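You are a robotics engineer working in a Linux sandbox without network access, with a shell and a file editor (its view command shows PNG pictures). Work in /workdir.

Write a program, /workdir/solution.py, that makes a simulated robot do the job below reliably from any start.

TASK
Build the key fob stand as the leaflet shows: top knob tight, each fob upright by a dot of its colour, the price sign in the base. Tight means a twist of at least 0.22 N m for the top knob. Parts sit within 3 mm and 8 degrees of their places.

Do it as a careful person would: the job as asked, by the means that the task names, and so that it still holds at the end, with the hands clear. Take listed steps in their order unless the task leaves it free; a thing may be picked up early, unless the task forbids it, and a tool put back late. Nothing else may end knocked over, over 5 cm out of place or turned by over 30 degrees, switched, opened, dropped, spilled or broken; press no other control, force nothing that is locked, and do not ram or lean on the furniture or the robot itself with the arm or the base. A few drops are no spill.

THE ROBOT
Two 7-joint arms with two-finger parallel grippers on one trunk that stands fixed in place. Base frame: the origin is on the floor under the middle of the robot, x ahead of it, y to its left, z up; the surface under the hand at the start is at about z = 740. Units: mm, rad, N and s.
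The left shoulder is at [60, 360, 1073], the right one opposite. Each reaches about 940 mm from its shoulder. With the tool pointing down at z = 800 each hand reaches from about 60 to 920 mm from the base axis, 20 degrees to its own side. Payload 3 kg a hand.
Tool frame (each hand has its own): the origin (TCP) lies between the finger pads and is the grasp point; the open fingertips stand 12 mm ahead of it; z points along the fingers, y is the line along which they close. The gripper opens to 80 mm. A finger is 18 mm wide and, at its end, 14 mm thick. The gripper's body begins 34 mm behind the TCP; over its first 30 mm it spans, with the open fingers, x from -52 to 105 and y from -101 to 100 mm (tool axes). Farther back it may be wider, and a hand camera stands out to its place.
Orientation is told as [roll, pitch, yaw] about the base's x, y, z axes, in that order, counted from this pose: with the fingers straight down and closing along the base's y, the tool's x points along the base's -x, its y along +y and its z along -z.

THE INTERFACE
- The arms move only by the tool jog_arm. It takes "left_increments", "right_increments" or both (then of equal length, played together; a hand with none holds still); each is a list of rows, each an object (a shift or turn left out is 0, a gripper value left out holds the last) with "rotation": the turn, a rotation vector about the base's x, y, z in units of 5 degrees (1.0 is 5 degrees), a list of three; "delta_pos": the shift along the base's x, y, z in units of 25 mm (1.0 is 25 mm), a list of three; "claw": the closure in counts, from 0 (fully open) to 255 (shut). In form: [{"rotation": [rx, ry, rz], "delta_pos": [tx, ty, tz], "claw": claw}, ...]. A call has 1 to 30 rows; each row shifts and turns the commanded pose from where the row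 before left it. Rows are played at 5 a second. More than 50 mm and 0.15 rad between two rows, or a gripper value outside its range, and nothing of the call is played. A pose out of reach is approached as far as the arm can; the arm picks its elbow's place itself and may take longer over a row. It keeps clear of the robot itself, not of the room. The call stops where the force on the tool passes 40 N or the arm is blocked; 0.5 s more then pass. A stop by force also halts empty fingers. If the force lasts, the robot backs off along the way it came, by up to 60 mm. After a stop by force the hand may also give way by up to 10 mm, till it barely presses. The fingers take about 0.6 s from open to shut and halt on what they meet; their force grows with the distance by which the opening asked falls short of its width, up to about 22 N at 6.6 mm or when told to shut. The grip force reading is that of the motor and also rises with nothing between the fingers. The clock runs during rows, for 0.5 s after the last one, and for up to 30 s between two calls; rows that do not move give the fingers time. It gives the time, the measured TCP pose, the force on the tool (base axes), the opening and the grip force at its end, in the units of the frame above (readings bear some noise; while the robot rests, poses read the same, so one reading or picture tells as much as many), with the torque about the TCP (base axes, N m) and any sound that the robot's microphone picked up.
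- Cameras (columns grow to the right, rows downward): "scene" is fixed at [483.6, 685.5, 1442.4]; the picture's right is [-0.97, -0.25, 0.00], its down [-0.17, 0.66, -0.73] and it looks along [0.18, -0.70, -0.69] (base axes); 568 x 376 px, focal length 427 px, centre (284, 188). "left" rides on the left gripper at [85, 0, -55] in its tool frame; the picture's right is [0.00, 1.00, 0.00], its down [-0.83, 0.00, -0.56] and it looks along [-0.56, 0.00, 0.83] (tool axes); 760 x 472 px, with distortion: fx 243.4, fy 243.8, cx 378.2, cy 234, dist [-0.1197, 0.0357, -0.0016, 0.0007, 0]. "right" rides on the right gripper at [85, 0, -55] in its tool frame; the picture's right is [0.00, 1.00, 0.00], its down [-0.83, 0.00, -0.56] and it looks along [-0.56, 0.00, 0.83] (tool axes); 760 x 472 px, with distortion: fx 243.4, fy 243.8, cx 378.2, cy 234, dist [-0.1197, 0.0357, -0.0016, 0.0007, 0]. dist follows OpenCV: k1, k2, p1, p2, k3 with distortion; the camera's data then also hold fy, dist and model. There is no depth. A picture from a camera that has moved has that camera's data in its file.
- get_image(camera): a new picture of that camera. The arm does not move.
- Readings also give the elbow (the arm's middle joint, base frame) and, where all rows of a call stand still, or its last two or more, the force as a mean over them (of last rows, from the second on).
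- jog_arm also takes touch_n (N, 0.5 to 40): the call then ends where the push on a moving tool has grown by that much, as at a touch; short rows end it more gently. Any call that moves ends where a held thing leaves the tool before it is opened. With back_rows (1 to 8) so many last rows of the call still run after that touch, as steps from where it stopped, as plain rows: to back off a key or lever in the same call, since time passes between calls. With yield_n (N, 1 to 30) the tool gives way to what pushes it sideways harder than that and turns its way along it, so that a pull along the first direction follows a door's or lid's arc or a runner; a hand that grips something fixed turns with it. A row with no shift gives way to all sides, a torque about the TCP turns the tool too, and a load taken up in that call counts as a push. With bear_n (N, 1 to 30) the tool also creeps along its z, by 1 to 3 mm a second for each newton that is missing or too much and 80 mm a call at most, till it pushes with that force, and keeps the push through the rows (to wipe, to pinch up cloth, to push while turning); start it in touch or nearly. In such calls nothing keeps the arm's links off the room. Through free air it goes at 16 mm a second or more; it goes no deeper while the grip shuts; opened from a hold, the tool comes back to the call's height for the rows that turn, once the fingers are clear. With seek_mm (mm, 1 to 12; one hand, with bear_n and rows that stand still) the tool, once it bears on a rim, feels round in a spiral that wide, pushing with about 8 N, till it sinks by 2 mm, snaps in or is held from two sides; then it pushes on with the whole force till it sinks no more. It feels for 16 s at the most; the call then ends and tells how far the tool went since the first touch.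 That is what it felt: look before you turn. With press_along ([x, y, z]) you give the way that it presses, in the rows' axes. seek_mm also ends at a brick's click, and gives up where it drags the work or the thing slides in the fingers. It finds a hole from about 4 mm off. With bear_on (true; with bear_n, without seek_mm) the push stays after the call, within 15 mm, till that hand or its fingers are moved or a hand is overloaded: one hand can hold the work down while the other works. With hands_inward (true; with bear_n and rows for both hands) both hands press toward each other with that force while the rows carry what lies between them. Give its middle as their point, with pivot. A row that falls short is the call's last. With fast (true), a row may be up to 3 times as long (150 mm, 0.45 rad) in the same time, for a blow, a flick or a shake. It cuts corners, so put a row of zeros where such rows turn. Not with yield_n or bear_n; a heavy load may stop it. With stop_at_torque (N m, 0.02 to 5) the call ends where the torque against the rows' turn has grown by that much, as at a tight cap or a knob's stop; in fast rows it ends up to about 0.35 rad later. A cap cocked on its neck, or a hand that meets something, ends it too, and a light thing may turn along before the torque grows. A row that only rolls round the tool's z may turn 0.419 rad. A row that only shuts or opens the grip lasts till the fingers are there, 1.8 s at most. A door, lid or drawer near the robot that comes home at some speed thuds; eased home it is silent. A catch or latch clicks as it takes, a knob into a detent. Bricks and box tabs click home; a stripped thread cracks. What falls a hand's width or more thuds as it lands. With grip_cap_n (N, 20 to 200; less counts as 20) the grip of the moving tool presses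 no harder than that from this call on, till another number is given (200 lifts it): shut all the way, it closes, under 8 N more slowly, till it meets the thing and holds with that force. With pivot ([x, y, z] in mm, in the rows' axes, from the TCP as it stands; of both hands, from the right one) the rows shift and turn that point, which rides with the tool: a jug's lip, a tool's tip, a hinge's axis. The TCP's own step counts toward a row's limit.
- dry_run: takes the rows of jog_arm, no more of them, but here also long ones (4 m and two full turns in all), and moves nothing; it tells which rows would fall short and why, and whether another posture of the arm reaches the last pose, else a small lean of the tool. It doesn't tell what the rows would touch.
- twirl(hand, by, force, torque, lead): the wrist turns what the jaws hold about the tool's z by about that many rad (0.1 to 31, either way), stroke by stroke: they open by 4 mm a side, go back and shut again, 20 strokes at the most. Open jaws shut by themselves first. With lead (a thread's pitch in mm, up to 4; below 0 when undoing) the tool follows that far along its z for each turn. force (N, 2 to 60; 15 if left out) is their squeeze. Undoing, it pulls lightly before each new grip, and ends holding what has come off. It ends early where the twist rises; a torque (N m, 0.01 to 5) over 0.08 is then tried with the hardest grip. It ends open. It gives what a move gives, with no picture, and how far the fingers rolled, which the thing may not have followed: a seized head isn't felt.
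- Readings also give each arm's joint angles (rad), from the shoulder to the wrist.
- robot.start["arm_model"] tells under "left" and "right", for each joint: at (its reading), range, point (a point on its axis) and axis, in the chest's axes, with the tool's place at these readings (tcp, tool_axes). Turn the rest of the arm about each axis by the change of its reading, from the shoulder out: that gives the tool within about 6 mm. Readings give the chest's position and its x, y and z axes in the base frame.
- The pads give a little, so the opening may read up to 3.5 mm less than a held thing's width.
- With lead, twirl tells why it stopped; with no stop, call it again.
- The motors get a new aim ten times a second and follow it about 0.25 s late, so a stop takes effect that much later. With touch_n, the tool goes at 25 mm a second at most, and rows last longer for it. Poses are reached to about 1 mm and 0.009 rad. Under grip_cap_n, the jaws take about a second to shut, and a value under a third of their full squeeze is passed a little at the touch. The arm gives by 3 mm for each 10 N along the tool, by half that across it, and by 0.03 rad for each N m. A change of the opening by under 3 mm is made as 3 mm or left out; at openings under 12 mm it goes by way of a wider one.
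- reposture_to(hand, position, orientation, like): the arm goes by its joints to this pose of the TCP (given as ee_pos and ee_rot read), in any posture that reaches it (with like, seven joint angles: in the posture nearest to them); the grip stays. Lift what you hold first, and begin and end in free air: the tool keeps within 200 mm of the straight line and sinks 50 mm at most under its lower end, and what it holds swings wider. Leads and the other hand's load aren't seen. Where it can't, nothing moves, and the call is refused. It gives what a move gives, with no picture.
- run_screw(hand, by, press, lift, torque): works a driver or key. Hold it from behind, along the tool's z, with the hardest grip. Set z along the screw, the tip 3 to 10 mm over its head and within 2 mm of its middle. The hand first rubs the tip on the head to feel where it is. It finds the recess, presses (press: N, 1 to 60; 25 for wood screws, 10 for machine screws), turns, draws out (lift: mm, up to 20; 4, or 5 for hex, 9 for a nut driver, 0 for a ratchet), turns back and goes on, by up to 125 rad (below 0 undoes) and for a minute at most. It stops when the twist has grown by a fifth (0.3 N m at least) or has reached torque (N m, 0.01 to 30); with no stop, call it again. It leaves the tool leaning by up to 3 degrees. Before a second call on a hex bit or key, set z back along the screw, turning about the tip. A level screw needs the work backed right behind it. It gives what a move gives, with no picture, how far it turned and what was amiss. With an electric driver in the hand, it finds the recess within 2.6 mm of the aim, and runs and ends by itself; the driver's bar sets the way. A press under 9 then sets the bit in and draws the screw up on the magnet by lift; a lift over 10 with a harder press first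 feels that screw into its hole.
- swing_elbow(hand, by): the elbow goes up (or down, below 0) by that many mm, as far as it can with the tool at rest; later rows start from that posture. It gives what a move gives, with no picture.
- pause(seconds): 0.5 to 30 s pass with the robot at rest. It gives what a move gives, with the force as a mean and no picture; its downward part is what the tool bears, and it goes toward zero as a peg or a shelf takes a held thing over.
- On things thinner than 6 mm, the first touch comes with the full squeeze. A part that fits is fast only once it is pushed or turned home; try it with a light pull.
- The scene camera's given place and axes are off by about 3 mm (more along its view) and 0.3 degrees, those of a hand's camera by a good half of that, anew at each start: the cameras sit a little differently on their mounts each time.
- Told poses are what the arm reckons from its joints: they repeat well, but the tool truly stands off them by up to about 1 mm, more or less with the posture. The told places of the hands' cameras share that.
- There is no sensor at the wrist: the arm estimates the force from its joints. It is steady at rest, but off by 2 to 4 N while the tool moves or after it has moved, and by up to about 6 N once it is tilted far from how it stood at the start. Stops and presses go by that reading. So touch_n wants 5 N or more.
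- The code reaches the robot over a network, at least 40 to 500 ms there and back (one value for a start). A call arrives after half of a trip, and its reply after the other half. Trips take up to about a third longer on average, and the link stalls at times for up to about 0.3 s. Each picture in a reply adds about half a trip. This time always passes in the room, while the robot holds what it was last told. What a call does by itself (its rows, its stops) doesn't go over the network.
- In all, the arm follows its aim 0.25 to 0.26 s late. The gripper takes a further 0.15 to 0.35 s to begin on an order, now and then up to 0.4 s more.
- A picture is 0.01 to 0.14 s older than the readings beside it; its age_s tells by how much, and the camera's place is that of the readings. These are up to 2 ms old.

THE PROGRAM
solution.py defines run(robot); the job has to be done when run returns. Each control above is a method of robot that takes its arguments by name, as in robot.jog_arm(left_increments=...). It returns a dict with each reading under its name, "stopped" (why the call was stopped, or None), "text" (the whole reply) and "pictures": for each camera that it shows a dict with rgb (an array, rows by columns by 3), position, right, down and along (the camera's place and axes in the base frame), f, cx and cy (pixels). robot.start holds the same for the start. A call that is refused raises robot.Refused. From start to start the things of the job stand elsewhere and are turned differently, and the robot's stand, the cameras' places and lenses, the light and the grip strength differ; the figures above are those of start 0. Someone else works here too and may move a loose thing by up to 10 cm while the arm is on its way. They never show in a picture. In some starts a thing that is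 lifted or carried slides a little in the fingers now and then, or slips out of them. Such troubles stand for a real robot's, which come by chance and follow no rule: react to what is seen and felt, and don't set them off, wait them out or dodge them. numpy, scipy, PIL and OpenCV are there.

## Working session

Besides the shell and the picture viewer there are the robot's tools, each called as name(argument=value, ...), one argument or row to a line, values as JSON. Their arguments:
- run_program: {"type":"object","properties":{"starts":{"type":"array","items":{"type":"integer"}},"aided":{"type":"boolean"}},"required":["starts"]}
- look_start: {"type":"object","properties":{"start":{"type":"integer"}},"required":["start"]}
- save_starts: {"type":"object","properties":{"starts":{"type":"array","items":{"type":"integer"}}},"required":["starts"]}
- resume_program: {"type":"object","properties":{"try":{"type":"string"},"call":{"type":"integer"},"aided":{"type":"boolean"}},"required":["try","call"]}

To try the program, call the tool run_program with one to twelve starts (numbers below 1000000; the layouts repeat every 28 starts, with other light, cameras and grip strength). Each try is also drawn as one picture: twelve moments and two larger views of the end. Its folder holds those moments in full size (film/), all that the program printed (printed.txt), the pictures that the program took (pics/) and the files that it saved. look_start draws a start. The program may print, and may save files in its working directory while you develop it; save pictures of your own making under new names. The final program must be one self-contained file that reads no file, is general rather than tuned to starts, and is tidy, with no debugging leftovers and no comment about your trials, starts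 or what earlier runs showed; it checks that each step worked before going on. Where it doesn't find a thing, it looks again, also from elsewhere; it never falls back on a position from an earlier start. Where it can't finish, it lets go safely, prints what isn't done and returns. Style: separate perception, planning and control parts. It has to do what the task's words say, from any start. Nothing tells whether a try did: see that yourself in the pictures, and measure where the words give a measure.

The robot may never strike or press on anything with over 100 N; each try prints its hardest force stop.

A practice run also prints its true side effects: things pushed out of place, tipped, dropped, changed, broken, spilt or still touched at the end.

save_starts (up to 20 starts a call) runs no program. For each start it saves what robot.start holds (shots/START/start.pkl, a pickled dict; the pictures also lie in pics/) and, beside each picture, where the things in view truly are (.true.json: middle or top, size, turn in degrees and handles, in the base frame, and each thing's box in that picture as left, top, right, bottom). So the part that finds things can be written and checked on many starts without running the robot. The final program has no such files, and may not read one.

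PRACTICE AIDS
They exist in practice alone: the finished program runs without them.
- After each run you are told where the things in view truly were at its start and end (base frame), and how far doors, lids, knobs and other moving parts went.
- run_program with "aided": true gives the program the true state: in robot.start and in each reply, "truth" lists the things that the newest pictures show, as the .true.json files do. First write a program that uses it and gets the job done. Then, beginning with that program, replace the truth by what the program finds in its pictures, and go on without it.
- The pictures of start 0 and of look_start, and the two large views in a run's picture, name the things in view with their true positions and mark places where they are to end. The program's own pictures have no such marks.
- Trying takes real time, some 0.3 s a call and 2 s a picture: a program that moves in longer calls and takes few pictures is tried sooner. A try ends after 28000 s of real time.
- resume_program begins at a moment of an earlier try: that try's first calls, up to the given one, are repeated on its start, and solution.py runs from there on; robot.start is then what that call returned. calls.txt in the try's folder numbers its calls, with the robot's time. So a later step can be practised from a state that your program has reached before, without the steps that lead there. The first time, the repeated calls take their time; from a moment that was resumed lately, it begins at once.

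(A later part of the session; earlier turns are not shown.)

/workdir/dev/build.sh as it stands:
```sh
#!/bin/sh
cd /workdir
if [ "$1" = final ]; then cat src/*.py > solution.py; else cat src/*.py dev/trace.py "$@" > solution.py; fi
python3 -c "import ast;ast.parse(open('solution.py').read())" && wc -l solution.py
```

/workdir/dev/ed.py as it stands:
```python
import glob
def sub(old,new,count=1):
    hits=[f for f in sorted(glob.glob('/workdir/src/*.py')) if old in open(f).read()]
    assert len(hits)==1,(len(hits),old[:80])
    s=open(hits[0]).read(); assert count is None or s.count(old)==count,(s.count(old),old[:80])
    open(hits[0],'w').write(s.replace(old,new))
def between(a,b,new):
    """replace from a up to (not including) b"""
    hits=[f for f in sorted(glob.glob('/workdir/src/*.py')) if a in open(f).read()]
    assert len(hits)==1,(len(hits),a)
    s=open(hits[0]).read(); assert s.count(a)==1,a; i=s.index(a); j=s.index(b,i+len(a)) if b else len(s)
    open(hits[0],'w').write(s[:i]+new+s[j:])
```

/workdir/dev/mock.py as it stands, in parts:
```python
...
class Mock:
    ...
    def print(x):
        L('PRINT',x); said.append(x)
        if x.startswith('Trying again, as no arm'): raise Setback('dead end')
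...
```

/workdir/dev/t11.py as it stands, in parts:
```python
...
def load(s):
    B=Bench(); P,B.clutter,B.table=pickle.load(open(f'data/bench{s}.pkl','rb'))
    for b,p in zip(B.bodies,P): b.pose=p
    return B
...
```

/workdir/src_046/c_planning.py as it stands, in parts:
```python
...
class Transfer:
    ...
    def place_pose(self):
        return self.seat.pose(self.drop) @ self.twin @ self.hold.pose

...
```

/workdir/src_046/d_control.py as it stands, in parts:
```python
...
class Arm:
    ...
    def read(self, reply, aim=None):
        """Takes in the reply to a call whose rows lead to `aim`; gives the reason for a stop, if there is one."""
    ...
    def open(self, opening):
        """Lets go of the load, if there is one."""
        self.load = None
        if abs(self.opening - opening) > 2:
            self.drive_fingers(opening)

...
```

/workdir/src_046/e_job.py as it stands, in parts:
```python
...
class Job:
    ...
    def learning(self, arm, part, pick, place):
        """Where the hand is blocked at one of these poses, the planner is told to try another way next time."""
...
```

run_program(
  starts=[116,117,118,119,120,121,122,123,124,125,126,127],
)

```text
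start 116: the program ran to its end; ended at 1486 s after 601 calls; force stops 0; side effects: none; picture: runs/046_start116/film.png
truly, at the start (base frame, mm): stand base middle [745.0, 139.0, 847.0], turned -125.0 degrees; short sleeve middle [607.0, 387.0, 750.0], turned 144.0 degrees; long sleeve middle [622.0, 316.0, 767.0], turned 110.0 degrees; orange sleeve middle [563.0, 71.0, 762.0], turned 125.0 degrees; large tier middle [785.0, 428.0, 755.0], turned 78.0 degrees; small tier middle [838.0, -64.0, 755.0], turned -163.0 degrees; red key fob middle [611.0, -89.0, 778.0], turned -84.0 degrees; blue key fob middle [617.0, -150.0, 778.0], turned -84.0 degrees; red key fob middle [651.0, -85.0, 778.0], turned -84.0 degrees; blue key fob middle [657.0, -146.0, 778.0], turned -84.0 degrees; red key fob middle [691.0, -81.0, 778.0], turned -84.0 degrees; blue key fob middle [697.0, -142.0, 778.0], turned -84.0 degrees; red key fob middle [731.0, -76.0, 778.0], turned -84.0 degrees; blue key fob middle [737.0, -138.0, 778.0], turned -84.0 degrees; green key fob middle [624.0, -212.0, 778.0], turned -84.0 degrees; green key fob middle [664.0, -208.0, 778.0], turned -84.0 degrees
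truly, at the end (base frame, mm): stand base middle [682.0, 87.0, 847.0], turned 24.0 degrees; long sleeve middle [669.0, 114.0, 841.0], turned -112.0 degrees; orange sleeve middle [669.0, 114.0, 920.0], turned -84.0 degrees; large tier middle [670.0, 114.0, 799.0], turned -156.0 degrees; small tier middle [669.0, 114.0, 883.0], turned 23.0 degrees; red key fob middle [739.0, 145.0, 822.0], turned 114.0 degrees; blue key fob middle [741.0, 87.0, 822.0], turned 69.0 degrees; red key fob middle [700.0, 44.0, 822.0], turned 23.0 degrees; blue key fob middle [599.0, 141.0, 822.0], turned -112.0 degrees; red key fob middle [600.0, 83.0, 822.0], turned 114.0 degrees; blue key fob middle [643.0, 43.0, 822.0], turned 159.0 degrees; red key fob middle [639.0, 184.0, 822.0], turned -156.0 degrees; blue key fob middle [697.0, 185.0, 822.0], turned 159.0 degrees; green key fob middle [706.0, 130.0, 906.0], turned 113.0 degrees; green key fob middle [633.0, 98.0, 906.0], turned 113.0 degrees; green key fob middle [654.0, 150.0, 906.0], turned 23.0 degrees
Trying again, as the large tier is not where it was.
Trying again, as the blue fob has slipped from the fingers.
The key fob stand is built.

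start 117: the program ran to its end; ended at 770 s after 325 calls; force stops 0; side effects: none; picture: runs/046_start117/film.png
truly, at the start (base frame, mm): stand base middle [816.0, -79.0, 847.0], turned -101.0 degrees; short sleeve middle [683.0, -11.0, 750.0], turned -109.0 degrees; long sleeve middle [807.0, 309.0, 767.0], turned -42.0 degrees; orange sleeve middle [655.0, -121.0, 762.0], turned -128.0 degrees; large tier middle [906.0, 130.0, 755.0], turned -170.0 degrees; small tier middle [877.0, -255.0, 755.0], turned -172.0 degrees; red key fob middle [666.0, -230.0, 778.0], turned -99.0 degrees; blue key fob middle [656.0, -291.0, 778.0], turned -99.0 degrees; red key fob middle [705.0, -236.0, 778.0], turned -99.0 degrees; blue key fob middle [695.0, -297.0, 778.0], turned -99.0 degrees; red key fob middle [745.0, -243.0, 778.0], turned -99.0 degrees; blue key fob middle [735.0, -304.0, 778.0], turned -99.0 degrees; red key fob middle [784.0, -249.0, 778.0], turned -99.0 degrees; blue key fob middle [774.0, -310.0, 778.0], turned -99.0 degrees; green key fob middle [646.0, -352.0, 778.0], turned -99.0 degrees; green key fob middle [685.0, -359.0, 778.0], turned -99.0 degrees
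truly, at the end (base frame, mm): stand base middle [758.0, 31.0, 847.0], turned -143.0 degrees; long sleeve middle [775.0, 6.0, 841.0], turned -111.0 degrees; orange sleeve middle [775.0, 7.0, 920.0], turned -167.0 degrees; large tier middle [775.0, 7.0, 799.0], turned 126.0 degrees; small tier middle [775.0, 6.0, 883.0], turned 126.0 degrees; red key fob middle [836.0, 51.0, 822.0], turned 126.0 degrees; blue key fob middle [656.0, -291.0, 778.0], turned -99.0 degrees; red key fob middle [714.0, -39.0, 822.0], turned 127.0 degrees; blue key fob middle [695.0, -297.0, 778.0], turned -99.0 degrees; red key fob middle [731.0, 68.0, 822.0], turned 36.0 degrees; blue key fob middle [735.0, -304.0, 778.0], turned -99.0 degrees; red key fob middle [784.0, -249.0, 778.0], turned -99.0 degrees; blue key fob middle [774.0, -310.0, 778.0], turned -99.0 degrees; green key fob middle [646.0, -352.0, 778.0], turned -99.0 degrees; green key fob middle [685.0, -359.0, 778.0], turned -99.0 degrees; green key fob middle [725.0, -365.0, 778.0], turned -99.0 degrees
Trying again, as the left arm has not got to its aim (out of reach).
Trying again, as the right arm has not got to its aim (out of reach).
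Trying again, as the right arm has not got to its aim (out of reach).
Trying again, as the right arm has not got to its aim (out of reach).
Trying again, as the right arm has not got to its aim (out of reach).
Trying again, as the right arm has not got to its aim (out of reach).
Trying again, as the right arm has not got to its aim (out of reach).
Trying again, as the right arm has not got to its aim (out of reach).
Trying again, as the right arm has not got to its aim (out of reach).
Trying again, as the right arm has not got to its aim (out of reach).
Trying again, as the right arm has not got to its aim (out of reach).
Trying again, as the right arm has not got to its aim (out of reach).
Trying again, as the right arm has not got to its aim (out of reach).
Trying again, as the right arm has not got to its aim (out of reach).
Trying again, as the right arm has not got to its aim (out of reach).
Stopped, as the work does not get on.
Not done: red fob not in place, blue fob not in place, blue fob not in place, blue fob not in place, blue fob not in place, green fob not in place, green fob not in place, green fob not in place, green fob not in place, sign not in place.

start 118: the program ran to its end; ended at 1324 s after 503 calls; force stops 0; side effects: none; picture: runs/046_start118/film.png
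truly, at the start (base frame, mm): stand base middle [759.0, 83.0, 847.0], turned -97.0 degrees; short sleeve middle [657.0, 229.0, 750.0], turned -155.0 degrees; long sleeve middle [914.0, 144.0, 767.0], turned 80.0 degrees; orange sleeve middle [584.0, 25.0, 762.0], turned 164.0 degrees; large tier middle [763.0, 379.0, 755.0], turned -87.0 degrees; small tier middle [842.0, -92.0, 755.0], turned -167.0 degrees; red key fob middle [610.0, -100.0, 778.0], turned -87.0 degrees; blue key fob middle [613.0, -162.0, 778.0], turned -87.0 degrees; red key fob middle [650.0, -98.0, 778.0], turned -87.0 degrees; blue key fob middle [653.0, -160.0, 778.0], turned -87.0 degrees; red key fob middle [690.0, -96.0, 778.0], turned -87.0 degrees; blue key fob middle [693.0, -158.0, 778.0], turned -87.0 degrees; red key fob middle [730.0, -94.0, 778.0], turned -87.0 degrees; blue key fob middle [733.0, -156.0, 778.0], turned -87.0 degrees; green key fob middle [616.0, -224.0, 778.0], turned -87.0 degrees; green key fob middle [656.0, -222.0, 778.0], turned -87.0 degrees
truly, at the end (base frame, mm): stand base middle [685.0, 74.0, 847.0], turned 16.0 degrees; long sleeve middle [676.0, 103.0, 841.0], turned -161.0 degrees; orange sleeve middle [677.0, 103.0, 920.0], turned -89.0 degrees; large tier middle [676.0, 103.0, 799.0], turned 16.0 degrees; small tier middle [676.0, 103.0, 883.0], turned -73.0 degrees; red key fob middle [603.0, 81.0, 822.0], turned -74.0 degrees; blue key fob middle [640.0, 36.0, 822.0], turned -29.0 degrees; red key fob middle [698.0, 30.0, 822.0], turned -163.0 degrees; blue key fob middle [743.0, 67.0, 822.0], turned -119.0 degrees; red key fob middle [749.0, 124.0, 822.0], turned -73.0 degrees; blue key fob middle [712.0, 170.0, 822.0], turned -29.0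 degrees; red key fob middle [655.0, 176.0, 822.0], turned -164.0 degrees; blue key fob middle [609.0, 139.0, 822.0], turned 61.0 degrees; green key fob middle [688.0, 65.0, 906.0], turned 17.0 degrees; green key fob middle [664.0, 142.0, 906.0], turned 17.0 degrees; green key fob middle [715.0, 115.0, 906.0], turned -73.0 degrees
The key fob stand is built.

start 119: the program ran to its end; ended at 1081 s after 453 calls; force stops 0; side effects: none; picture: runs/046_start119/film.png
truly, at the start (base frame, mm): stand base middle [677.0, 181.0, 847.0], turned -64.0 degrees; short sleeve middle [527.0, 73.0, 750.0], turned 137.0 degrees; long sleeve middle [506.0, 318.0, 767.0], turned -113.0 degrees; orange sleeve middle [430.0, 385.0, 762.0], turned -177.0 degrees; large tier middle [656.0, 476.0, 755.0], turned -106.0 degrees; small tier middle [843.0, 7.0, 755.0], turned -6.0 degrees; red key fob middle [587.0, -61.0, 778.0], turned -75.0 degrees; blue key fob middle [603.0, -121.0, 778.0], turned -75.0 degrees; red key fob middle [626.0, -51.0, 778.0], turned -75.0 degrees; blue key fob middle [641.0, -111.0, 778.0], turned -75.0 degrees; red key fob middle [664.0, -41.0, 778.0], turned -75.0 degrees; blue key fob middle [680.0, -101.0, 778.0], turned -75.0 degrees; red key fob middle [703.0, -31.0, 778.0], turned -75.0 degrees; blue key fob middle [719.0, -91.0, 778.0], turned -75.0 degrees; green key fob middle [619.0, -181.0, 778.0], turned -75.0 degrees; green key fob middle [657.0, -171.0, 778.0], turned -75.0 degrees
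truly, at the end (base frame, mm): stand base middle [593.0, 139.0, 847.0], turned -64.0 degrees; long sleeve middle [619.0, 152.0, 841.0], turned -116.0 degrees; orange sleeve middle [619.0, 153.0, 920.0], turned -176.0 degrees; large tier middle [620.0, 152.0, 799.0], turned -64.0 degrees; small tier middle [620.0, 152.0, 883.0], turned 26.0 degrees; red key fob middle [587.0, 221.0, 822.0], turned -154.0 degrees; red key fob middle [552.0, 119.0, 822.0], turned 116.0 degrees; blue key fob middle [548.0, 177.0, 822.0], turned 71.0 degrees; red key fob middle [689.0, 184.0, 822.0], turned 116.0 degrees; blue key fob middle [692.0, 127.0, 822.0], turned 71.0 degrees; red key fob middle [654.0, 84.0, 822.0], turned 25.0 degrees; blue key fob middle [595.0, 80.0, 822.0], turned -19.0 degrees; green key fob middle [602.0, 189.0, 906.0], turned -154.0 degrees; green key fob middle [656.0, 170.0, 906.0], turned 115.0 degrees; green key fob middle [584.0, 135.0, 906.0], turned -64.0 degrees; green key fob middle [637.0, 117.0, 906.0], turned -155.0 degrees
Trying again, as the left arm has not got to its aim (out of reach).
Trying again, as the left arm has not got to its aim (out of reach).
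The key fob stand is built.

start 120: the program ran to its end; ended at 1064 s after 503 calls; force stops 0; side effects: none; picture: runs/046_start120/film.png
truly, at the start (base frame, mm): stand base middle [767.0, -10.0, 847.0], turned -93.0 degrees; short sleeve middle [593.0, -47.0, 750.0], turned 86.0 degrees; long sleeve middle [618.0, 67.0, 767.0], turned -37.0 degrees; orange sleeve middle [677.0, 170.0, 762.0], turned -14.0 degrees; large tier middle [846.0, 207.0, 755.0], turned 82.0 degrees; small tier middle [894.0, -218.0, 755.0], turned 10.0 degrees; red key fob middle [608.0, -167.0, 778.0], turned -98.0 degrees; blue key fob middle [599.0, -228.0, 778.0], turned -98.0 degrees; red key fob middle [647.0, -172.0, 778.0], turned -98.0 degrees; blue key fob middle [639.0, -234.0, 778.0], turned -98.0 degrees; red key fob middle [687.0, -178.0, 778.0], turned -98.0 degrees; blue key fob middle [678.0, -239.0, 778.0], turned -98.0 degrees; red key fob middle [727.0, -183.0, 778.0], turned -98.0 degrees; blue key fob middle [718.0, -245.0, 778.0], turned -98.0 degrees; green key fob middle [591.0, -289.0, 778.0], turned -98.0 degrees; green key fob middle [630.0, -295.0, 778.0], turned -98.0 degrees
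truly, at the end (base frame, mm): stand base middle [722.0, -7.0, 847.0], turned 29.0 degrees; long sleeve middle [708.0, 19.0, 841.0], turned 100.0 degrees; orange sleeve middle [708.0, 20.0, 920.0], turned 101.0 degrees; large tier middle [707.0, 19.0, 799.0], turned -151.0 degrees; small tier middle [707.0, 19.0, 883.0], turned -151.0 degrees; red key fob middle [641.0, -17.0, 822.0], turned -61.0 degrees; blue key fob middle [686.0, -54.0, 822.0], turned -16.0 degrees; red key fob middle [774.0, 56.0, 822.0], turned -61.0 degrees; blue key fob middle [728.0, 93.0, 822.0], turned -16.0 degrees; red key fob middle [671.0, 86.0, 822.0], turned 29.0 degrees; blue key fob middle [781.0, -2.0, 822.0], turned -106.0 degrees; red key fob middle [744.0, -47.0, 822.0], turned -151.0 degrees; blue key fob middle [634.0, 40.0, 822.0], turned 74.0 degrees; green key fob middle [688.0, 54.0, 906.0], turned -151.0 degrees; green key fob middle [743.0, 39.0, 906.0], turned -61.0 degrees; green key fob middle [672.0, 0.0, 906.0], turned 119.0 degrees
The key fob stand is built.

start 121: the program ran to its end; ended at 1450 s after 654 calls; force stops 0; side effects: none; picture: runs/046_start121/film.png
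truly, at the start (base frame, mm): stand base middle [726.0, -56.0, 847.0], turned -100.0 degrees; short sleeve middle [575.0, 98.0, 750.0], turned -51.0 degrees; long sleeve middle [854.0, 60.0, 767.0], turned -64.0 degrees; orange sleeve middle [615.0, 240.0, 762.0], turned -22.0 degrees; large tier middle [827.0, 234.0, 755.0], turned -35.0 degrees; small tier middle [762.0, -245.0, 755.0], turned -8.0 degrees; red key fob middle [537.0, -202.0, 778.0], turned -105.0 degrees; blue key fob middle [521.0, -262.0, 778.0], turned -105.0 degrees; red key fob middle [576.0, -213.0, 778.0], turned -105.0 degrees; blue key fob middle [560.0, -273.0, 778.0], turned -105.0 degrees; red key fob middle [614.0, -223.0, 778.0], turned -105.0 degrees; blue key fob middle [598.0, -283.0, 778.0], turned -105.0 degrees; red key fob middle [653.0, -233.0, 778.0], turned -105.0 degrees; blue key fob middle [637.0, -293.0, 778.0], turned -105.0 degrees; green key fob middle [505.0, -322.0, 778.0], turned -105.0 degrees; green key fob middle [544.0, -332.0, 778.0], turned -105.0 degrees
truly, at the end (base frame, mm): stand base middle [709.0, -44.0, 847.0], turned -117.0 degrees; long sleeve middle [736.0, -58.0, 841.0], turned -91.0 degrees; orange sleeve middle [736.0, -58.0, 920.0], turned -35.0 degrees; large tier middle [736.0, -58.0, 799.0], turned -27.0 degrees; small tier middle [736.0, -58.0, 883.0], turned -27.0 degrees; red key fob middle [771.0, 10.0, 822.0], turned 153.0 degrees; blue key fob middle [759.0, -130.0, 822.0], turned 18.0 degrees; red key fob middle [701.0, -125.0, 822.0], turned 153.0 degrees; blue key fob middle [664.0, -81.0, 822.0], turned -73.0 degrees; red key fob middle [668.0, -23.0, 822.0], turned -117.0 degrees; blue key fob middle [808.0, -34.0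, 822.0], turned -72.0 degrees; red key fob middle [803.0, -93.0, 822.0], turned -117.0 degrees; blue key fob middle [713.0, 14.0, 822.0], turned -162.0 degrees; green key fob middle [771.0, -77.0, 906.0], turned 63.0 degrees; green key fob middle [754.0, -23.0, 906.0], turned 153.0 degrees; green key fob middle [700.0, -39.0, 906.0], turned 63.0 degrees
Trying again, as the short sleeve is not where it was.
Trying again, as the blue fob has slipped from the fingers.
Trying again, as the blue fob is not where it was.
Trying again, as the blue fob is not where it was.
Trying again, as the blue fob is not to be seen.
The key fob stand is built.

start 122: the program ran to its end; ended at 1469 s after 560 calls; force stops 0; side effects: none; picture: runs/046_start122/film.png
truly, at the start (base frame, mm): stand base middle [859.0, 67.0, 847.0], turned -107.0 degrees; short sleeve middle [647.0, 448.0, 750.0], turned -8.0 degrees; long sleeve middle [675.0, -64.0, 767.0], turned -6.0 degrees; orange sleeve middle [680.0, 78.0, 762.0], turned -28.0 degrees; large tier middle [826.0, 340.0, 755.0], turned 122.0 degrees; small tier middle [910.0, -126.0, 755.0], turned -76.0 degrees; red key fob middle [681.0, -130.0, 778.0], turned -88.0 degrees; blue key fob middle [683.0, -192.0, 778.0], turned -88.0 degrees; red key fob middle [721.0, -129.0, 778.0], turned -88.0 degrees; blue key fob middle [723.0, -191.0, 778.0], turned -88.0 degrees; red key fob middle [761.0, -127.0, 778.0], turned -88.0 degrees; blue key fob middle [763.0, -189.0, 778.0], turned -88.0 degrees; red key fob middle [801.0, -126.0, 778.0], turned -88.0 degrees; blue key fob middle [803.0, -188.0, 778.0], turned -88.0 degrees; green key fob middle [685.0, -254.0, 778.0], turned -88.0 degrees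; green key fob middle [725.0, -253.0, 778.0], turned -88.0 degrees
truly, at the end (base frame, mm): stand base middle [746.0, 43.0, 847.0], turned 11.0 degrees; long sleeve middle [740.0, 73.0, 841.0], turned -141.0 degrees; orange sleeve middle [741.0, 72.0, 920.0], turned 87.0 degrees; large tier middle [741.0, 73.0, 799.0], turned -169.0 degrees; small tier middle [740.0, 73.0, 883.0], turned 11.0 degrees; red key fob middle [815.0, 87.0, 822.0], turned 101.0 degrees; blue key fob middle [677.0, 115.0, 822.0], turned -124.0 degrees; red key fob middle [755.0, -2.0, 822.0], turned 11.0 degrees; blue key fob middle [783.0, 135.0, 822.0], turned -34.0 degrees; red key fob middle [666.0, 58.0, 822.0], turned -79.0 degrees; blue key fob middle [803.0, 30.0, 822.0], turned 56.0 degrees; red key fob middle [726.0, 148.0, 822.0], turned -169.0 degrees; blue key fob middle [698.0, 10.0, 822.0], turned -34.0 degrees; green key fob middle [748.0, 33.0, 906.0], turned 11.0 degrees; green key fob middle [702.0, 65.0, 906.0], turned 101.0 degrees; green key fob middle [779.0, 80.0, 906.0], turned 101.0 degrees
Trying again, as the long sleeve has slipped from the fingers.
Trying again, as the red fob has slipped from the fingers.
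The key fob stand is built.

start 123: the program ran to its end; ended at 1167 s after 515 calls; force stops 0; side effects: none; picture: runs/046_start123/film.png
truly, at the start (base frame, mm): stand base middle [738.0, 17.0, 847.0], turned 130.0 degrees; short sleeve middle [550.0, 107.0, 750.0], turned 2.0 degrees; long sleeve middle [542.0, 197.0, 767.0], turned 139.0 degrees; orange sleeve middle [577.0, 335.0, 762.0], turned -133.0 degrees; large tier middle [850.0, 268.0, 755.0], turned 72.0 degrees; small tier middle [776.0, -199.0, 755.0], turned -175.0 degrees; red key fob middle [552.0, -173.0, 778.0], turned -95.0 degrees; blue key fob middle [547.0, -235.0, 778.0], turned -95.0 degrees; red key fob middle [592.0, -176.0, 778.0], turned -95.0 degrees; blue key fob middle [587.0, -238.0, 778.0], turned -95.0 degrees; red key fob middle [631.0, -180.0, 778.0], turned -95.0 degrees; blue key fob middle [627.0, -241.0, 778.0], turned -95.0 degrees; red key fob middle [671.0, -183.0, 778.0], turned -95.0 degrees; blue key fob middle [666.0, -244.0, 778.0], turned -95.0 degrees; green key fob middle [542.0, -297.0, 778.0], turned -95.0 degrees; green key fob middle [582.0, -300.0, 778.0], turned -95.0 degrees
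truly, at the end (base frame, mm): stand base middle [716.0, -9.0, 847.0], turned 24.0 degrees; long sleeve middle [703.0, 19.0, 841.0], turned 28.0 degrees; orange sleeve middle [703.0, 18.0, 920.0], turned 75.0 degrees; large tier middle [703.0, 18.0, 799.0], turned -66.0 degrees; small tier middle [703.0, 18.0, 883.0], turned 114.0 degrees; red key fob middle [672.0, 88.0, 822.0], turned -156.0 degrees; blue key fob middle [730.0, 90.0, 822.0], turned 159.0 degrees; red key fob middle [773.0, 49.0, 822.0], turned -66.0 degrees; blue key fob middle [632.0, 46.0, 822.0], turned 68.0 degrees; red key fob middle [634.0, -13.0, 822.0], turned 114.0 degrees; blue key fob middle [676.0, -52.0, 822.0], turned 159.0 degrees; red key fob middle [734.0, -51.0, 822.0], turned -156.0 degrees; blue key fob middle [774.0, -9.0, 822.0], turned -111.0 degrees; green key fob middle [720.0, -18.0, 906.0], turned 23.0 degrees; green key fob middle [666.0, 2.0, 906.0], turned -66.0 degrees; green key fob middle [740.0, 35.0, 906.0], turned -66.0 degrees
Trying again, as the large tier has slipped from the fingers.
The key fob stand is built.

start 124: the program crashed; ended at 785 s after 360 calls; force stops 0; side effects: stand green0 is still touched; picture: runs/046_start124/film.png
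truly, at the start (base frame, mm): stand base middle [646.0, -130.0, 847.0], turned -108.0 degrees; short sleeve middle [635.0, -2.0, 750.0], turned 63.0 degrees; long sleeve middle [536.0, 156.0, 767.0], turned 151.0 degrees; orange sleeve middle [529.0, 70.0, 762.0], turned -125.0 degrees; large tier middle [718.0, 159.0, 755.0], turned 164.0 degrees; small tier middle [698.0, -318.0, 755.0], turned -111.0 degrees; red key fob middle [483.0, -269.0, 778.0], turned -101.0 degrees; blue key fob middle [471.0, -330.0, 778.0], turned -101.0 degrees; red key fob middle [522.0, -276.0, 778.0], turned -101.0 degrees; blue key fob middle [511.0, -337.0, 778.0], turned -101.0 degrees; red key fob middle [561.0, -284.0, 778.0], turned -101.0 degrees; blue key fob middle [550.0, -344.0, 778.0], turned -101.0 degrees; red key fob middle [601.0, -291.0, 778.0], turned -101.0 degrees; blue key fob middle [589.0, -352.0, 778.0], turned -101.0 degrees; green key fob middle [460.0, -391.0, 778.0], turned -101.0 degrees; green key fob middle [499.0, -398.0, 778.0], turned -101.0 degrees
truly, at the end (base frame, mm): stand base middle [702.0, -111.0, 847.0], turned 71.0 degrees; short sleeve middle [674.0, -100.0, 774.0], turned -122.0 degrees; long sleeve middle [674.0, -101.0, 841.0], turned -9.0 degrees; orange sleeve middle [674.0, -101.0, 920.0], turned 51.0 degrees; large tier middle [674.0, -101.0, 799.0], turned -19.0 degrees; small tier middle [674.0, -101.0, 883.0], turned 71.0 degrees; red key fob middle [649.0, -173.0, 822.0], turned -19.0 degrees; blue key fob middle [743.0, -68.0, 822.0], turned 116.0 degrees; red key fob middle [699.0, -30.0, 822.0], turned -19.0 degrees; blue key fob middle [640.0, -32.0, 822.0], turned 26.0 degrees; red key fob middle [746.0, -126.0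, 822.0], turned 71.0 degrees; blue key fob middle [707.0, -169.0, 822.0], turned -154.0 degrees; red key fob middle [602.0, -76.0, 822.0], turned -109.0 degrees; blue key fob middle [605.0, -134.0, 822.0], turned 116.0 degrees; green key fob middle [538.0, -277.0, 795.0], turned -101.0 degrees; green key fob middle [499.0, -398.0, 778.0], turned -101.0 degrees
Trying again, as the long sleeve is not where it was.
Trying again, as the right arm has not got to its aim (out of reach).
Traceback (most recent call last):
  File "solution.py", line 2344, in run
    job.build()
    ~~~~~~~~~^^
  File "solution.py", line 1948, in build
    self.recover()
    ~~~~~~~~~~~~^^
  File "solution.py", line 2079, in recover
    self.free_hands()
    ~~~~~~~~~~~~~~~^^
  File "solution.py", line 2101, in free_hands
    with self.learning(arm, arm.aim, transfer.place_pose()):
         ~~~~~~~~~~~~~^^^^^^^^^^^^^^^^^^^^^^^^^^^^^^^^^^^^^
TypeError: Job.learning() missing 1 required positional argument: 'place'

start 125: the program ran to its end; ended at 1185 s after 494 calls; force stops 0; side effects: none; picture: runs/046_start125/film.png
truly, at the start (base frame, mm): stand base middle [730.0, 114.0, 847.0], turned -90.0 degrees; short sleeve middle [538.0, 440.0, 750.0], turned 177.0 degrees; long sleeve middle [536.0, 242.0, 767.0], turned 36.0 degrees; orange sleeve middle [565.0, 3.0, 762.0], turned -139.0 degrees; large tier middle [734.0, 426.0, 755.0], turned -122.0 degrees; small tier middle [845.0, -50.0, 755.0], turned -81.0 degrees; red key fob middle [578.0, -80.0, 778.0], turned -84.0 degrees; blue key fob middle [584.0, -141.0, 778.0], turned -84.0 degrees; red key fob middle [618.0, -75.0, 778.0], turned -84.0 degrees; blue key fob middle [624.0, -137.0, 778.0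], turned -84.0 degrees; red key fob middle [657.0, -71.0, 778.0], turned -84.0 degrees; blue key fob middle [664.0, -133.0, 778.0], turned -84.0 degrees; red key fob middle [697.0, -67.0, 778.0], turned -84.0 degrees; blue key fob middle [704.0, -129.0, 778.0], turned -84.0 degrees; green key fob middle [591.0, -203.0, 778.0], turned -84.0 degrees; green key fob middle [631.0, -199.0, 778.0], turned -84.0 degrees
truly, at the end (base frame, mm): stand base middle [669.0, 105.0, 847.0], turned 30.0 degrees; long sleeve middle [654.0, 130.0, 841.0], turned 156.0 degrees; orange sleeve middle [654.0, 130.0, 920.0], turned -18.0 degrees; large tier middle [654.0, 131.0, 799.0], turned 30.0 degrees; small tier middle [654.0, 131.0, 883.0], turned 29.0 degrees; red key fob middle [587.0, 93.0, 822.0], turned -60.0 degrees; blue key fob middle [633.0, 57.0, 822.0], turned -15.0 degrees; red key fob middle [720.0, 169.0, 822.0], turned -60.0 degrees; blue key fob middle [674.0, 204.0, 822.0], turned -15.0 degrees; red key fob middle [691.0, 65.0, 822.0], turned -150.0 degrees; blue key fob middle [727.0, 111.0, 822.0], turned -105.0 degrees; red key fob middle [616.0, 197.0, 822.0], turned 30.0 degrees; blue key fob middle [580.0, 150.0, 822.0], turned -105.0 degrees; green key fob middle [689.0, 151.0, 906.0], turned 118.0 degrees; green key fob middle [674.0, 95.0, 906.0], turned 29.0 degrees; green key fob middle [619.0, 111.0, 906.0], turned -61.0 degrees
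Trying again, as the short sleeve is not where it was.
The key fob stand is built.

start 126: the program ran to its end; ended at 1068 s after 520 calls; force stops 0; side effects: none; picture: runs/046_start126/film.png
truly, at the start (base frame, mm): stand base middle [687.0, 302.0, 847.0], turned -75.0 degrees; short sleeve middle [545.0, 146.0, 750.0], turned -157.0 degrees; long sleeve middle [497.0, 405.0, 767.0], turned -42.0 degrees; orange sleeve middle [482.0, 560.0, 762.0], turned -94.0 degrees; large tier middle [688.0, 574.0, 755.0], turned -103.0 degrees; small tier middle [803.0, 145.0, 755.0], turned 136.0 degrees; red key fob middle [584.0, 80.0, 778.0], turned -78.0 degrees; blue key fob middle [597.0, 19.0, 778.0], turned -78.0 degrees; red key fob middle [623.0, 88.0, 778.0], turned -78.0 degrees; blue key fob middle [636.0, 28.0, 778.0], turned -78.0 degrees; red key fob middle [662.0, 97.0, 778.0], turned -78.0 degrees; blue key fob middle [675.0, 36.0, 778.0], turned -78.0 degrees; red key fob middle [701.0, 105.0, 778.0], turned -78.0 degrees; blue key fob middle [714.0, 44.0, 778.0], turned -78.0 degrees; green key fob middle [610.0, -41.0, 778.0], turned -78.0 degrees; green key fob middle [649.0, -33.0, 778.0], turned -78.0 degrees
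truly, at the end (base frame, mm): stand base middle [706.0, 285.0, 847.0], turned -32.0 degrees; long sleeve middle [722.0, 311.0, 841.0], turned 3.0 degrees; orange sleeve middle [722.0, 312.0, 920.0], turned -51.0 degrees; large tier middle [721.0, 311.0, 799.0], turned -32.0 degrees; small tier middle [722.0, 311.0, 883.0], turned 147.0 degrees; red key fob middle [656.0, 351.0, 822.0], turned -122.0 degrees; blue key fob middle [795.0, 329.0, 822.0], turned 103.0 degrees; red key fob middle [682.0, 246.0, 822.0], turned 148.0 degrees; blue key fob middle [739.0, 237.0, 822.0], turned -167.0 degrees; red key fob middle [786.0, 271.0, 822.0], turned -122.0 degrees; blue key fob middle [704.0, 384.0, 822.0], turned 13.0 degrees; red key fob middle [761.0, 375.0, 822.0], turned -32.0 degrees; blue key fob middle [647.0, 293.0, 822.0], turned -77.0 degrees; green key fob middle [743.0, 345.0, 906.0], turned 147.0 degrees; green key fob middle [688.0, 332.0, 906.0], turned -123.0 degrees; green key fob middle [755.0, 290.0, 906.0], turned 57.0 degrees
Trying again, as the long sleeve has slipped from the fingers.
Trying again, as the green fob has slipped from the fingers.
The key fob stand is built.

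start 127: the program ran to its end; ended at 1194 s after 454 calls; force stops 0; side effects: none; picture: runs/046_start127/film.png
truly, at the start (base frame, mm): stand base middle [735.0, 83.0, 847.0], turned 32.0 degrees; short sleeve middle [564.0, 134.0, 750.0], turned -26.0 degrees; long sleeve middle [543.0, 352.0, 767.0], turned 96.0 degrees; orange sleeve middle [808.0, 249.0, 762.0], turned -84.0 degrees; large tier middle [729.0, 429.0, 755.0], turned 160.0 degrees; small tier middle [915.0, -172.0, 755.0], turned 161.0 degrees; red key fob middle [563.0, -74.0, 778.0], turned -90.0 degrees; blue key fob middle [563.0, -136.0, 778.0], turned -90.0 degrees; red key fob middle [603.0, -74.0, 778.0], turned -90.0 degrees; blue key fob middle [603.0, -136.0, 778.0], turned -90.0 degrees; red key fob middle [643.0, -74.0, 778.0], turned -90.0 degrees; blue key fob middle [643.0, -136.0, 778.0], turned -90.0 degrees; red key fob middle [683.0, -74.0, 778.0], turned -90.0 degrees; blue key fob middle [683.0, -136.0, 778.0], turned -90.0 degrees; green key fob middle [564.0, -198.0, 778.0], turned -90.0 degrees; green key fob middle [604.0, -198.0, 778.0], turned -90.0 degrees
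truly, at the end (base frame, mm): stand base middle [625.0, 130.0, 847.0], turned -53.0 degrees; long sleeve middle [649.0, 149.0, 841.0], turned 12.0 degrees; orange sleeve middle [649.0, 148.0, 920.0], turned -168.0 degrees; large tier middle [649.0, 148.0, 799.0], turned 38.0 degrees; small tier middle [649.0, 148.0, 883.0], turned 37.0 degrees; red key fob middle [709.0, 194.0, 822.0], turned 128.0 degrees; blue key fob middle [658.0, 224.0, 822.0], turned 173.0 degrees; red key fob middle [602.0, 208.0, 822.0], turned -142.0 degrees; blue key fob middle [639.0, 73.0, 822.0], turned 173.0 degrees; red key fob middle [589.0, 101.0, 822.0], turned 128.0 degrees; blue key fob middle [573.0, 158.0, 822.0], turned 83.0 degrees; red key fob middle [696.0, 88.0, 822.0], turned -142.0 degrees; blue key fob middle [724.0, 138.0, 822.0], turned 83.0 degrees; green key fob middle [681.0, 172.0, 906.0], turned 127.0 degrees; green key fob middle [625.0, 180.0, 906.0], turned -143.0 degrees; green key fob middle [617.0, 124.0, 906.0], turned -53.0 degrees
The key fob stand is built.
```

```bash
cd /workdir && cat > tmp/e1.py <<'EOF'
exec(open('/workdir/dev/ed.py').read())
sub("self.learning(arm, arm.aim, transfer.place_pose())","self.learning(arm, arm.load, arm.aim, transfer.place_pose())")
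EOF
python3 tmp/e1.py; cat > dev/lint.py <<'EOF'
"""arity and attribute check of the concatenated sources"""
import ast,glob,builtins,re
s=''.join(open(f).read() for f in sorted(glob.glob('/workdir/src/*.py'))); t=ast.parse(s); defs={}
for c in ast.walk(t):
    for f in getattr(c,'body',[]) if isinstance(getattr(c,'body',0),list) else []:
        if isinstance(f,ast.FunctionDef):
            a=[x.arg for x in f.args.args]; a=a[1:] if a[:1]==['self'] else a
            defs.setdefault(c.name if f.name=='__init__' else f.name,[]).append((a,len(a)-len(f.args.defaults),f.args.vararg,f.args.kwarg))
    if isinstance(c,ast.ClassDef) and c.decorator_list:
        F=[x for x in c.body if isinstance(x,ast.AnnAssign)]; defs[c.name]=[([x.target.id for x in F],sum(x.value is None for x in F),None,None)]
for n in ast.walk(t):
    if isinstance(n,ast.Call):
        name=getattr(n.func,'attr',getattr(n.func,'id',None))
        if name not in defs or any(isinstance(a,ast.Starred) for a in n.args) or getattr(getattr(n.func,'value',0),'id','') in('np','cv2','ndimage'): continue
        kw=[k.arg for k in n.keywords if k.arg]
        if not any((len(n.args)<=len(a) or va) and all(x in kw for x in a[len(n.args):req]) and (ka or all(k in a[len(n.args):] for k in kw)) for a,req,va,ka in defs[name]): print('ARITY',n.lineno,ast.unparse(n)[:110])
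known={n.id for n in ast.walk(t) if isinstance(n,ast.Name) and isinstance(n.ctx,ast.Store)}|{n.arg for n in ast.walk(t) if isinstance(n,ast.arg)}|{n.name for n in ast.walk(t) if isinstance(n,(ast.FunctionDef,ast.ClassDef,ast.ExceptHandler))}|{n.asname or n.name for n in ast.walk(t) if isinstance(n,ast.alias)}
print('undefined',{n.id for n in ast.walk(t) if isinstance(n,ast.Name)}-known-set(dir(builtins)))
known|={n.attr for n in ast.walk(t) if isinstance(n,ast.Attribute) and isinstance(n.ctx,ast.Store)}
print('foreign attributes',' '.join(sorted({n.attr for n in ast.walk(t) if isinstance(n,ast.Attribute) and getattr(n.value,'id','') not in('np','cv2','ndimage','itertools','Rotation')}-known)))
import symtable
top=symtable.symtable(s,'s','exec'); G={x.get_name() for x in top.get_symbols() if x.is_assigned() or x.is_imported() or x.is_namespace()}|set(dir(builtins))
def walk(T):
    for x in T.get_symbols():
        if x.is_global() and x.get_name() not in G: print('UNBOUND',T.get_name(),x.get_name())
    for c in T.get_children(): walk(c)
walk(top); print('long',[i for i,l in enumerate(s.splitlines()) if len(l)>120])
EOF
python3 dev/lint.py; dev/build.sh
```

```text
ARITY 1078 lean_of(poses).apply(unit((flange - self.shoulder) * (1, 1, 0)))
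ARITY 1105 lean.inv().apply(-pose[:3, 0])
undefined set()
foreign attributes Refused T __annotations__ accumulate all any append argmax argmin as_matrix as_rotvec astype copy default_rng extend fromkeys get inv items join max min permutation pop ravel repeat reshape reverse shape solve sum svd tolist transpose
long []
2438 solution.py
```

run_program(
  starts=[117,119,121,124],
)

```text
start 117: the program ran to its end; ended at 1182 s after 557 calls; force stops 0; side effects: none; picture: runs/047_start117/film.png
truly, at the start (base frame, mm): stand base middle [816.0, -79.0, 847.0], turned -101.0 degrees; short sleeve middle [683.0, -11.0, 750.0], turned -109.0 degrees; long sleeve middle [807.0, 309.0, 767.0], turned -42.0 degrees; orange sleeve middle [655.0, -121.0, 762.0], turned -128.0 degrees; large tier middle [906.0, 130.0, 755.0], turned -170.0 degrees; small tier middle [877.0, -255.0, 755.0], turned -172.0 degrees; red key fob middle [666.0, -230.0, 778.0], turned -99.0 degrees; blue key fob middle [656.0, -291.0, 778.0], turned -99.0 degrees; red key fob middle [705.0, -236.0, 778.0], turned -99.0 degrees; blue key fob middle [695.0, -297.0, 778.0], turned -99.0 degrees; red key fob middle [745.0, -243.0, 778.0], turned -99.0 degrees; blue key fob middle [735.0, -304.0, 778.0], turned -99.0 degrees; red key fob middle [784.0, -249.0, 778.0], turned -99.0 degrees; blue key fob middle [774.0, -310.0, 778.0], turned -99.0 degrees; green key fob middle [646.0, -352.0, 778.0], turned -99.0 degrees; green key fob middle [685.0, -359.0, 778.0], turned -99.0 degrees
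truly, at the end (base frame, mm): stand base middle [744.0, -36.0, 847.0], turned -103.0 degrees; long sleeve middle [773.0, -43.0, 841.0], turned -71.0 degrees; orange sleeve middle [773.0, -43.0, 920.0], turned -126.0 degrees; large tier middle [773.0, -43.0, 799.0], turned 166.0 degrees; small tier middle [773.0, -43.0, 883.0], turned 166.0 degrees; red key fob middle [791.0, 31.0, 822.0], turned 167.0 degrees; blue key fob middle [813.0, -108.0, 822.0], turned 31.0 degrees; red key fob middle [756.0, -117.0, 822.0], turned 167.0 degrees; blue key fob middle [708.0, -82.0, 822.0], turned 121.0 degrees; red key fob middle [699.0, -25.0, 822.0], turned 76.0 degrees; blue key fob middle [734.0, 22.0, 822.0], turned 31.0 degrees; red key fob middle [847.0, -62.0, 822.0], turned 76.0 degrees; blue key fob middle [838.0, -4.0, 822.0], turned 121.0 degrees; green key fob middle [783.0, -5.0, 906.0], turned -14.0 degrees; green key fob middle [812.0, -53.0, 906.0], turned -104.0 degrees; green key fob middle [764.0, -82.0, 906.0], turned 166.0 degrees
[178] knob has slipped from the fingers.
[292] left arm has not got to its aim (out of reach).
[436] green fob has slipped from the fingers.
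[557] The key fob stand is built.
calls 557 pics 88 sim 1181.8 real 1593 heard [39, 79]

start 119: the program ran to its end; ended at 1073 s after 453 calls; force stops 0; side effects: none; picture: runs/047_start119/film.png
truly, at the start (base frame, mm): stand base middle [677.0, 181.0, 847.0], turned -64.0 degrees; short sleeve middle [527.0, 73.0, 750.0], turned 137.0 degrees; long sleeve middle [506.0, 318.0, 767.0], turned -113.0 degrees; orange sleeve middle [430.0, 385.0, 762.0], turned -177.0 degrees; large tier middle [656.0, 476.0, 755.0], turned -106.0 degrees; small tier middle [843.0, 7.0, 755.0], turned -6.0 degrees; red key fob middle [587.0, -61.0, 778.0], turned -75.0 degrees; blue key fob middle [603.0, -121.0, 778.0], turned -75.0 degrees; red key fob middle [626.0, -51.0, 778.0], turned -75.0 degrees; blue key fob middle [641.0, -111.0, 778.0], turned -75.0 degrees; red key fob middle [664.0, -41.0, 778.0], turned -75.0 degrees; blue key fob middle [680.0, -101.0, 778.0], turned -75.0 degrees; red key fob middle [703.0, -31.0, 778.0], turned -75.0 degrees; blue key fob middle [719.0, -91.0, 778.0], turned -75.0 degrees; green key fob middle [619.0, -181.0, 778.0], turned -75.0 degrees; green key fob middle [657.0, -171.0, 778.0], turned -75.0 degrees
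truly, at the end (base frame, mm): stand base middle [592.0, 139.0, 847.0], turned -63.0 degrees; long sleeve middle [618.0, 152.0, 841.0], turned -112.0 degrees; orange sleeve middle [619.0, 153.0, 920.0], turned 180.0 degrees; large tier middle [618.0, 153.0, 799.0], turned -64.0 degrees; small tier middle [618.0, 153.0, 883.0], turned 26.0 degrees; red key fob middle [584.0, 220.0, 822.0], turned -153.0 degrees; blue key fob middle [642.0, 224.0, 822.0], turned 161.0 degrees; red key fob middle [550.0, 119.0, 822.0], turned 116.0 degrees; blue key fob middle [546.0, 176.0, 822.0], turned 71.0 degrees; red key fob middle [686.0, 187.0, 822.0], turned 116.0 degrees; blue key fob middle [691.0, 129.0, 822.0], turned 71.0 degrees; red key fob middle [653.0, 84.0, 822.0], turned 26.0 degrees; blue key fob middle [594.0, 80.0, 822.0], turned -19.0 degrees; green key fob middle [601.0, 189.0, 906.0], turned -154.0 degrees; green key fob middle [654.0, 171.0, 906.0], turned 116.0 degrees; green key fob middle [583.0, 135.0, 906.0], turned -63.0 degrees
[453] The key fob stand is built.
calls 453 pics 71 sim 1072.5 real 1393 heard [37, 56]

start 121: the program ran to its end; ended at 1112 s after 493 calls; force stops 0; side effects: none; picture: runs/047_start121/film.png
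truly, at the start (base frame, mm): stand base middle [726.0, -56.0, 847.0], turned -100.0 degrees; short sleeve middle [575.0, 98.0, 750.0], turned -51.0 degrees; long sleeve middle [854.0, 60.0, 767.0], turned -64.0 degrees; orange sleeve middle [615.0, 240.0, 762.0], turned -22.0 degrees; large tier middle [827.0, 234.0, 755.0], turned -35.0 degrees; small tier middle [762.0, -245.0, 755.0], turned -8.0 degrees; red key fob middle [537.0, -202.0, 778.0], turned -105.0 degrees; blue key fob middle [521.0, -262.0, 778.0], turned -105.0 degrees; red key fob middle [576.0, -213.0, 778.0], turned -105.0 degrees; blue key fob middle [560.0, -273.0, 778.0], turned -105.0 degrees; red key fob middle [614.0, -223.0, 778.0], turned -105.0 degrees; blue key fob middle [598.0, -283.0, 778.0], turned -105.0 degrees; red key fob middle [653.0, -233.0, 778.0], turned -105.0 degrees; blue key fob middle [637.0, -293.0, 778.0], turned -105.0 degrees; green key fob middle [505.0, -322.0, 778.0], turned -105.0 degrees; green key fob middle [544.0, -332.0, 778.0], turned -105.0 degrees
truly, at the end (base frame, mm): stand base middle [707.0, -43.0, 847.0], turned -115.0 degrees; long sleeve middle [733.0, -56.0, 841.0], turned -90.0 degrees; orange sleeve middle [733.0, -56.0, 920.0], turned -31.0 degrees; large tier middle [734.0, -56.0, 799.0], turned -25.0 degrees; small tier middle [734.0, -56.0, 883.0], turned -26.0 degrees; red key fob middle [767.0, 13.0, 822.0], turned 155.0 degrees; blue key fob middle [663.0, -81.0, 822.0], turned -71.0 degrees; red key fob middle [701.0, -124.0, 822.0], turned 154.0 degrees; blue key fob middle [760.0, -127.0, 822.0], turned -161.0 degrees; red key fob middle [665.0, -23.0, 822.0], turned -116.0 degrees; blue key fob middle [709.0, 16.0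, 822.0], turned 19.0 degrees; red key fob middle [803.0, -88.0, 822.0], turned -116.0 degrees; blue key fob middle [806.0, -30.0, 822.0], turned -70.0 degrees; green key fob middle [770.0, -74.0, 906.0], turned 64.0 degrees; green key fob middle [751.0, -20.0, 906.0], turned 155.0 degrees; green key fob middle [697.0, -38.0, 906.0], turned 64.0 degrees
[106] orange sleeve is not where it was.
[493] The key fob stand is built.
calls 493 pics 78 sim 1112.2 real 1467 heard [36, 58]

start 124: the program ran to its end; ended at 961 s after 456 calls; force stops 0; side effects: none; picture: runs/047_start124/film.png
truly, at the start (base frame, mm): stand base middle [646.0, -130.0, 847.0], turned -108.0 degrees; short sleeve middle [635.0, -2.0, 750.0], turned 63.0 degrees; long sleeve middle [536.0, 156.0, 767.0], turned 151.0 degrees; orange sleeve middle [529.0, 70.0, 762.0], turned -125.0 degrees; large tier middle [718.0, 159.0, 755.0], turned 164.0 degrees; small tier middle [698.0, -318.0, 755.0], turned -111.0 degrees; red key fob middle [483.0, -269.0, 778.0], turned -101.0 degrees; blue key fob middle [471.0, -330.0, 778.0], turned -101.0 degrees; red key fob middle [522.0, -276.0, 778.0], turned -101.0 degrees; blue key fob middle [511.0, -337.0, 778.0], turned -101.0 degrees; red key fob middle [561.0, -284.0, 778.0], turned -101.0 degrees; blue key fob middle [550.0, -344.0, 778.0], turned -101.0 degrees; red key fob middle [601.0, -291.0, 778.0], turned -101.0 degrees; blue key fob middle [589.0, -352.0, 778.0], turned -101.0 degrees; green key fob middle [460.0, -391.0, 778.0], turned -101.0 degrees; green key fob middle [499.0, -398.0, 778.0], turned -101.0 degrees
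truly, at the end (base frame, mm): stand base middle [667.0, -132.0, 847.0], turned -16.0 degrees; long sleeve middle [675.0, -104.0, 841.0], turned -121.0 degrees; orange sleeve middle [676.0, -103.0, 920.0], turned -37.0 degrees; large tier middle [676.0, -103.0, 799.0], turned -106.0 degrees; small tier middle [676.0, -103.0, 883.0], turned -16.0 degrees; red key fob middle [603.0, -82.0, 822.0], turned -106.0 degrees; blue key fob middle [712.0, -170.0, 822.0], turned 29.0 degrees; red key fob middle [655.0, -176.0, 822.0], turned -17.0 degrees; blue key fob middle [743.0, -66.0, 822.0], turned -61.0 degrees; red key fob middle [749.0, -125.0, 822.0], turned -106.0 degrees; blue key fob middle [609.0, -139.0, 822.0], turned 118.0 degrees; red key fob middle [698.0, -30.0, 822.0], turned 164.0 degrees; blue key fob middle [640.0, -37.0, 822.0], turned 29.0 degrees; green key fob middle [638.0, -92.0, 906.0], turned -107.0 degrees; green key fob middle [665.0, -142.0, 906.0], turned 163.0 degrees; green key fob middle [688.0, -64.0, 906.0], turned -16.0 degrees
[456] The key fob stand is built.
calls 456 pics 73 sim 961.4 real 1324 heard [38, 63]
```

```bash
cd /workdir && awk '($1>=286 && $1<=297 && $1~/^[0-9]/) && !/ fit | pic /' runs/047_start117/log.txt | sed -E 's/ +/ /g; s/ F \[[^]]*\] Tz [-0-9.]+//' | cut -c1-200; awk '$1>=195{printf "%s%s ", ($1%10==0? $1":":""), substr($4,1,1)}' runs/046_start117/calls.txt; echo; ls runs/046_start117/pics | tail -4; python3 - <<'EOF'
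import json,glob,numpy as np
for f in sorted(glob.glob('/workdir/runs/046_start117/pics/*.json'))[-22:-10]:
    d=json.load(open(f)); print(f.split('/')[-1],np.round(d['position']),np.round(d['along'],2))
EOF
```

```text
 286 700 jog l 18 [798.2 126. 984.9] [ -0.2 0.3 -32.5] w 42.3 q [ 0.152 0.894 0.288 0.955 -0.227 1.326 -0.176] 
 287 701 jog l 1 [798.2 126.3 984.9] [ -0.2 0.3 -32.5] w 50.2 q [ 0.15 0.892 0.288 0.956 -0.227 1.326 -0.176] 
 289 702 jog l 1 [797.7 126.3 985.2] [ 0.2 0. -33. ] w 50.2 q [ 0.148 0.88 0.288 0.979 -0.232 1.309 -0.18 ] 
 290 704 jog l 6 {'touch_n': 9} [797.3 126.2 959. ] [ 0.2 -0.1 -33. ] w 50.2 q [ 0.145 0.892 0.283 1.026 -0.234 1.25 -0.176] 
 290 704 = feel [798. 125.5 958. 0. 0. -32.7] -> 1.00
 291 705 jog l 1 [797.3 126.1 958.7] [ 0.1 0. -32.7] w 35.3 q [ 0.145 0.892 0.283 1.025 -0.234 1.251 -0.171] 
 292 710 jog l 26 [774.5 0.9 972.7] [ 0. -0.2 -76.8] w 34.9 q [ 0.386 1.201 0.319 0.422 -0.295 1.534 -0.826] 
 292 710 PRINT Trying again, as the left arm has not got to its aim (out of reach).
 293 712 jog l 5 {'touch_n': 14} [773.1 1. 959.9] [ -0.3 -0.1 -77.2] w 34.9 q [ 0.377 1.107 0.241 0.625 -0.213 1.428 -0.829] 
 293 712 = feel [774.5 0.9 956.1 0. -0.2 -76.8] -> 3.82
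 294 714 jog l 1 [773.7 1.1 960.6] [ -0.2 -0.1 -77.2] w 49.0 q [ 0.38 1.115 0.239 0.606 -0.213 1.436 -0.831] 
 295 716 jog l 5 [772.4 1. 982.7] [ -0.1 -0.3 -77.2] w 49.0 q [ 0.415 1.115 0.157 0.539 -0.138 1.491 -0.852] 
 296 717 jog l 4 [772.8 2.2 984.4] [ -0.2 -0.2 -77.2] w 49.0 q [ 0.424 1.161 0.15 0.452 -0.133 1.532 -0.859] 
 296 717 > find base
t t j j j 200:j j j j j j j j j g 210:d d j j g j j j j j 220:j g j j j j j j g d 230:j r d d j j j g j j 240:j j j g j j j j j j 250:j j g d d j g j j j 260:j j j g j j j j j j 270:g d j r j j g j j j 280:j j j j j d j j g d 290:j g d j r j j j j j 300:j j j j j j j j j j 310:j j j j j j j j j j 320:j j j d j r 
330_left.json
330_left.png
333_left.json
333_left.png
173_left.json [ 691.  -16. 1005.] [ 0.75 -0.14 -0.65]
184_left.json [ 612.  178. 1021.] [ 0.53 -0.18 -0.83]
189_left.json [630. -28. 837.] [ 0.19 -0.73 -0.65]
196_left.json [ 765.  206. 1033.] [ 0.25 -0.72 -0.65]
204_left.json [ 611.  176. 1094.] [ 0.54 -0.18 -0.82]
209_left.json [722. 390. 862.] [ 0.09 -0.32 -0.94]
216_left.json [ 853.  152. 1060.] [-0.27 -0.19 -0.94]
223_left.json [ 612.  177. 1135.] [ 0.53 -0.18 -0.83]
225_left.json [ 759.  191. 1046.] [ 0.25 -0.5  -0.83]
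246_left.json [ 611.  176. 1128.] [ 0.53 -0.17 -0.83]
251_left.json [ 565. -212.  844.] [ 0.86 -0.14 -0.48]
259_left.json [831. 288. 863.] [-0.16 -0.86 -0.48]
```

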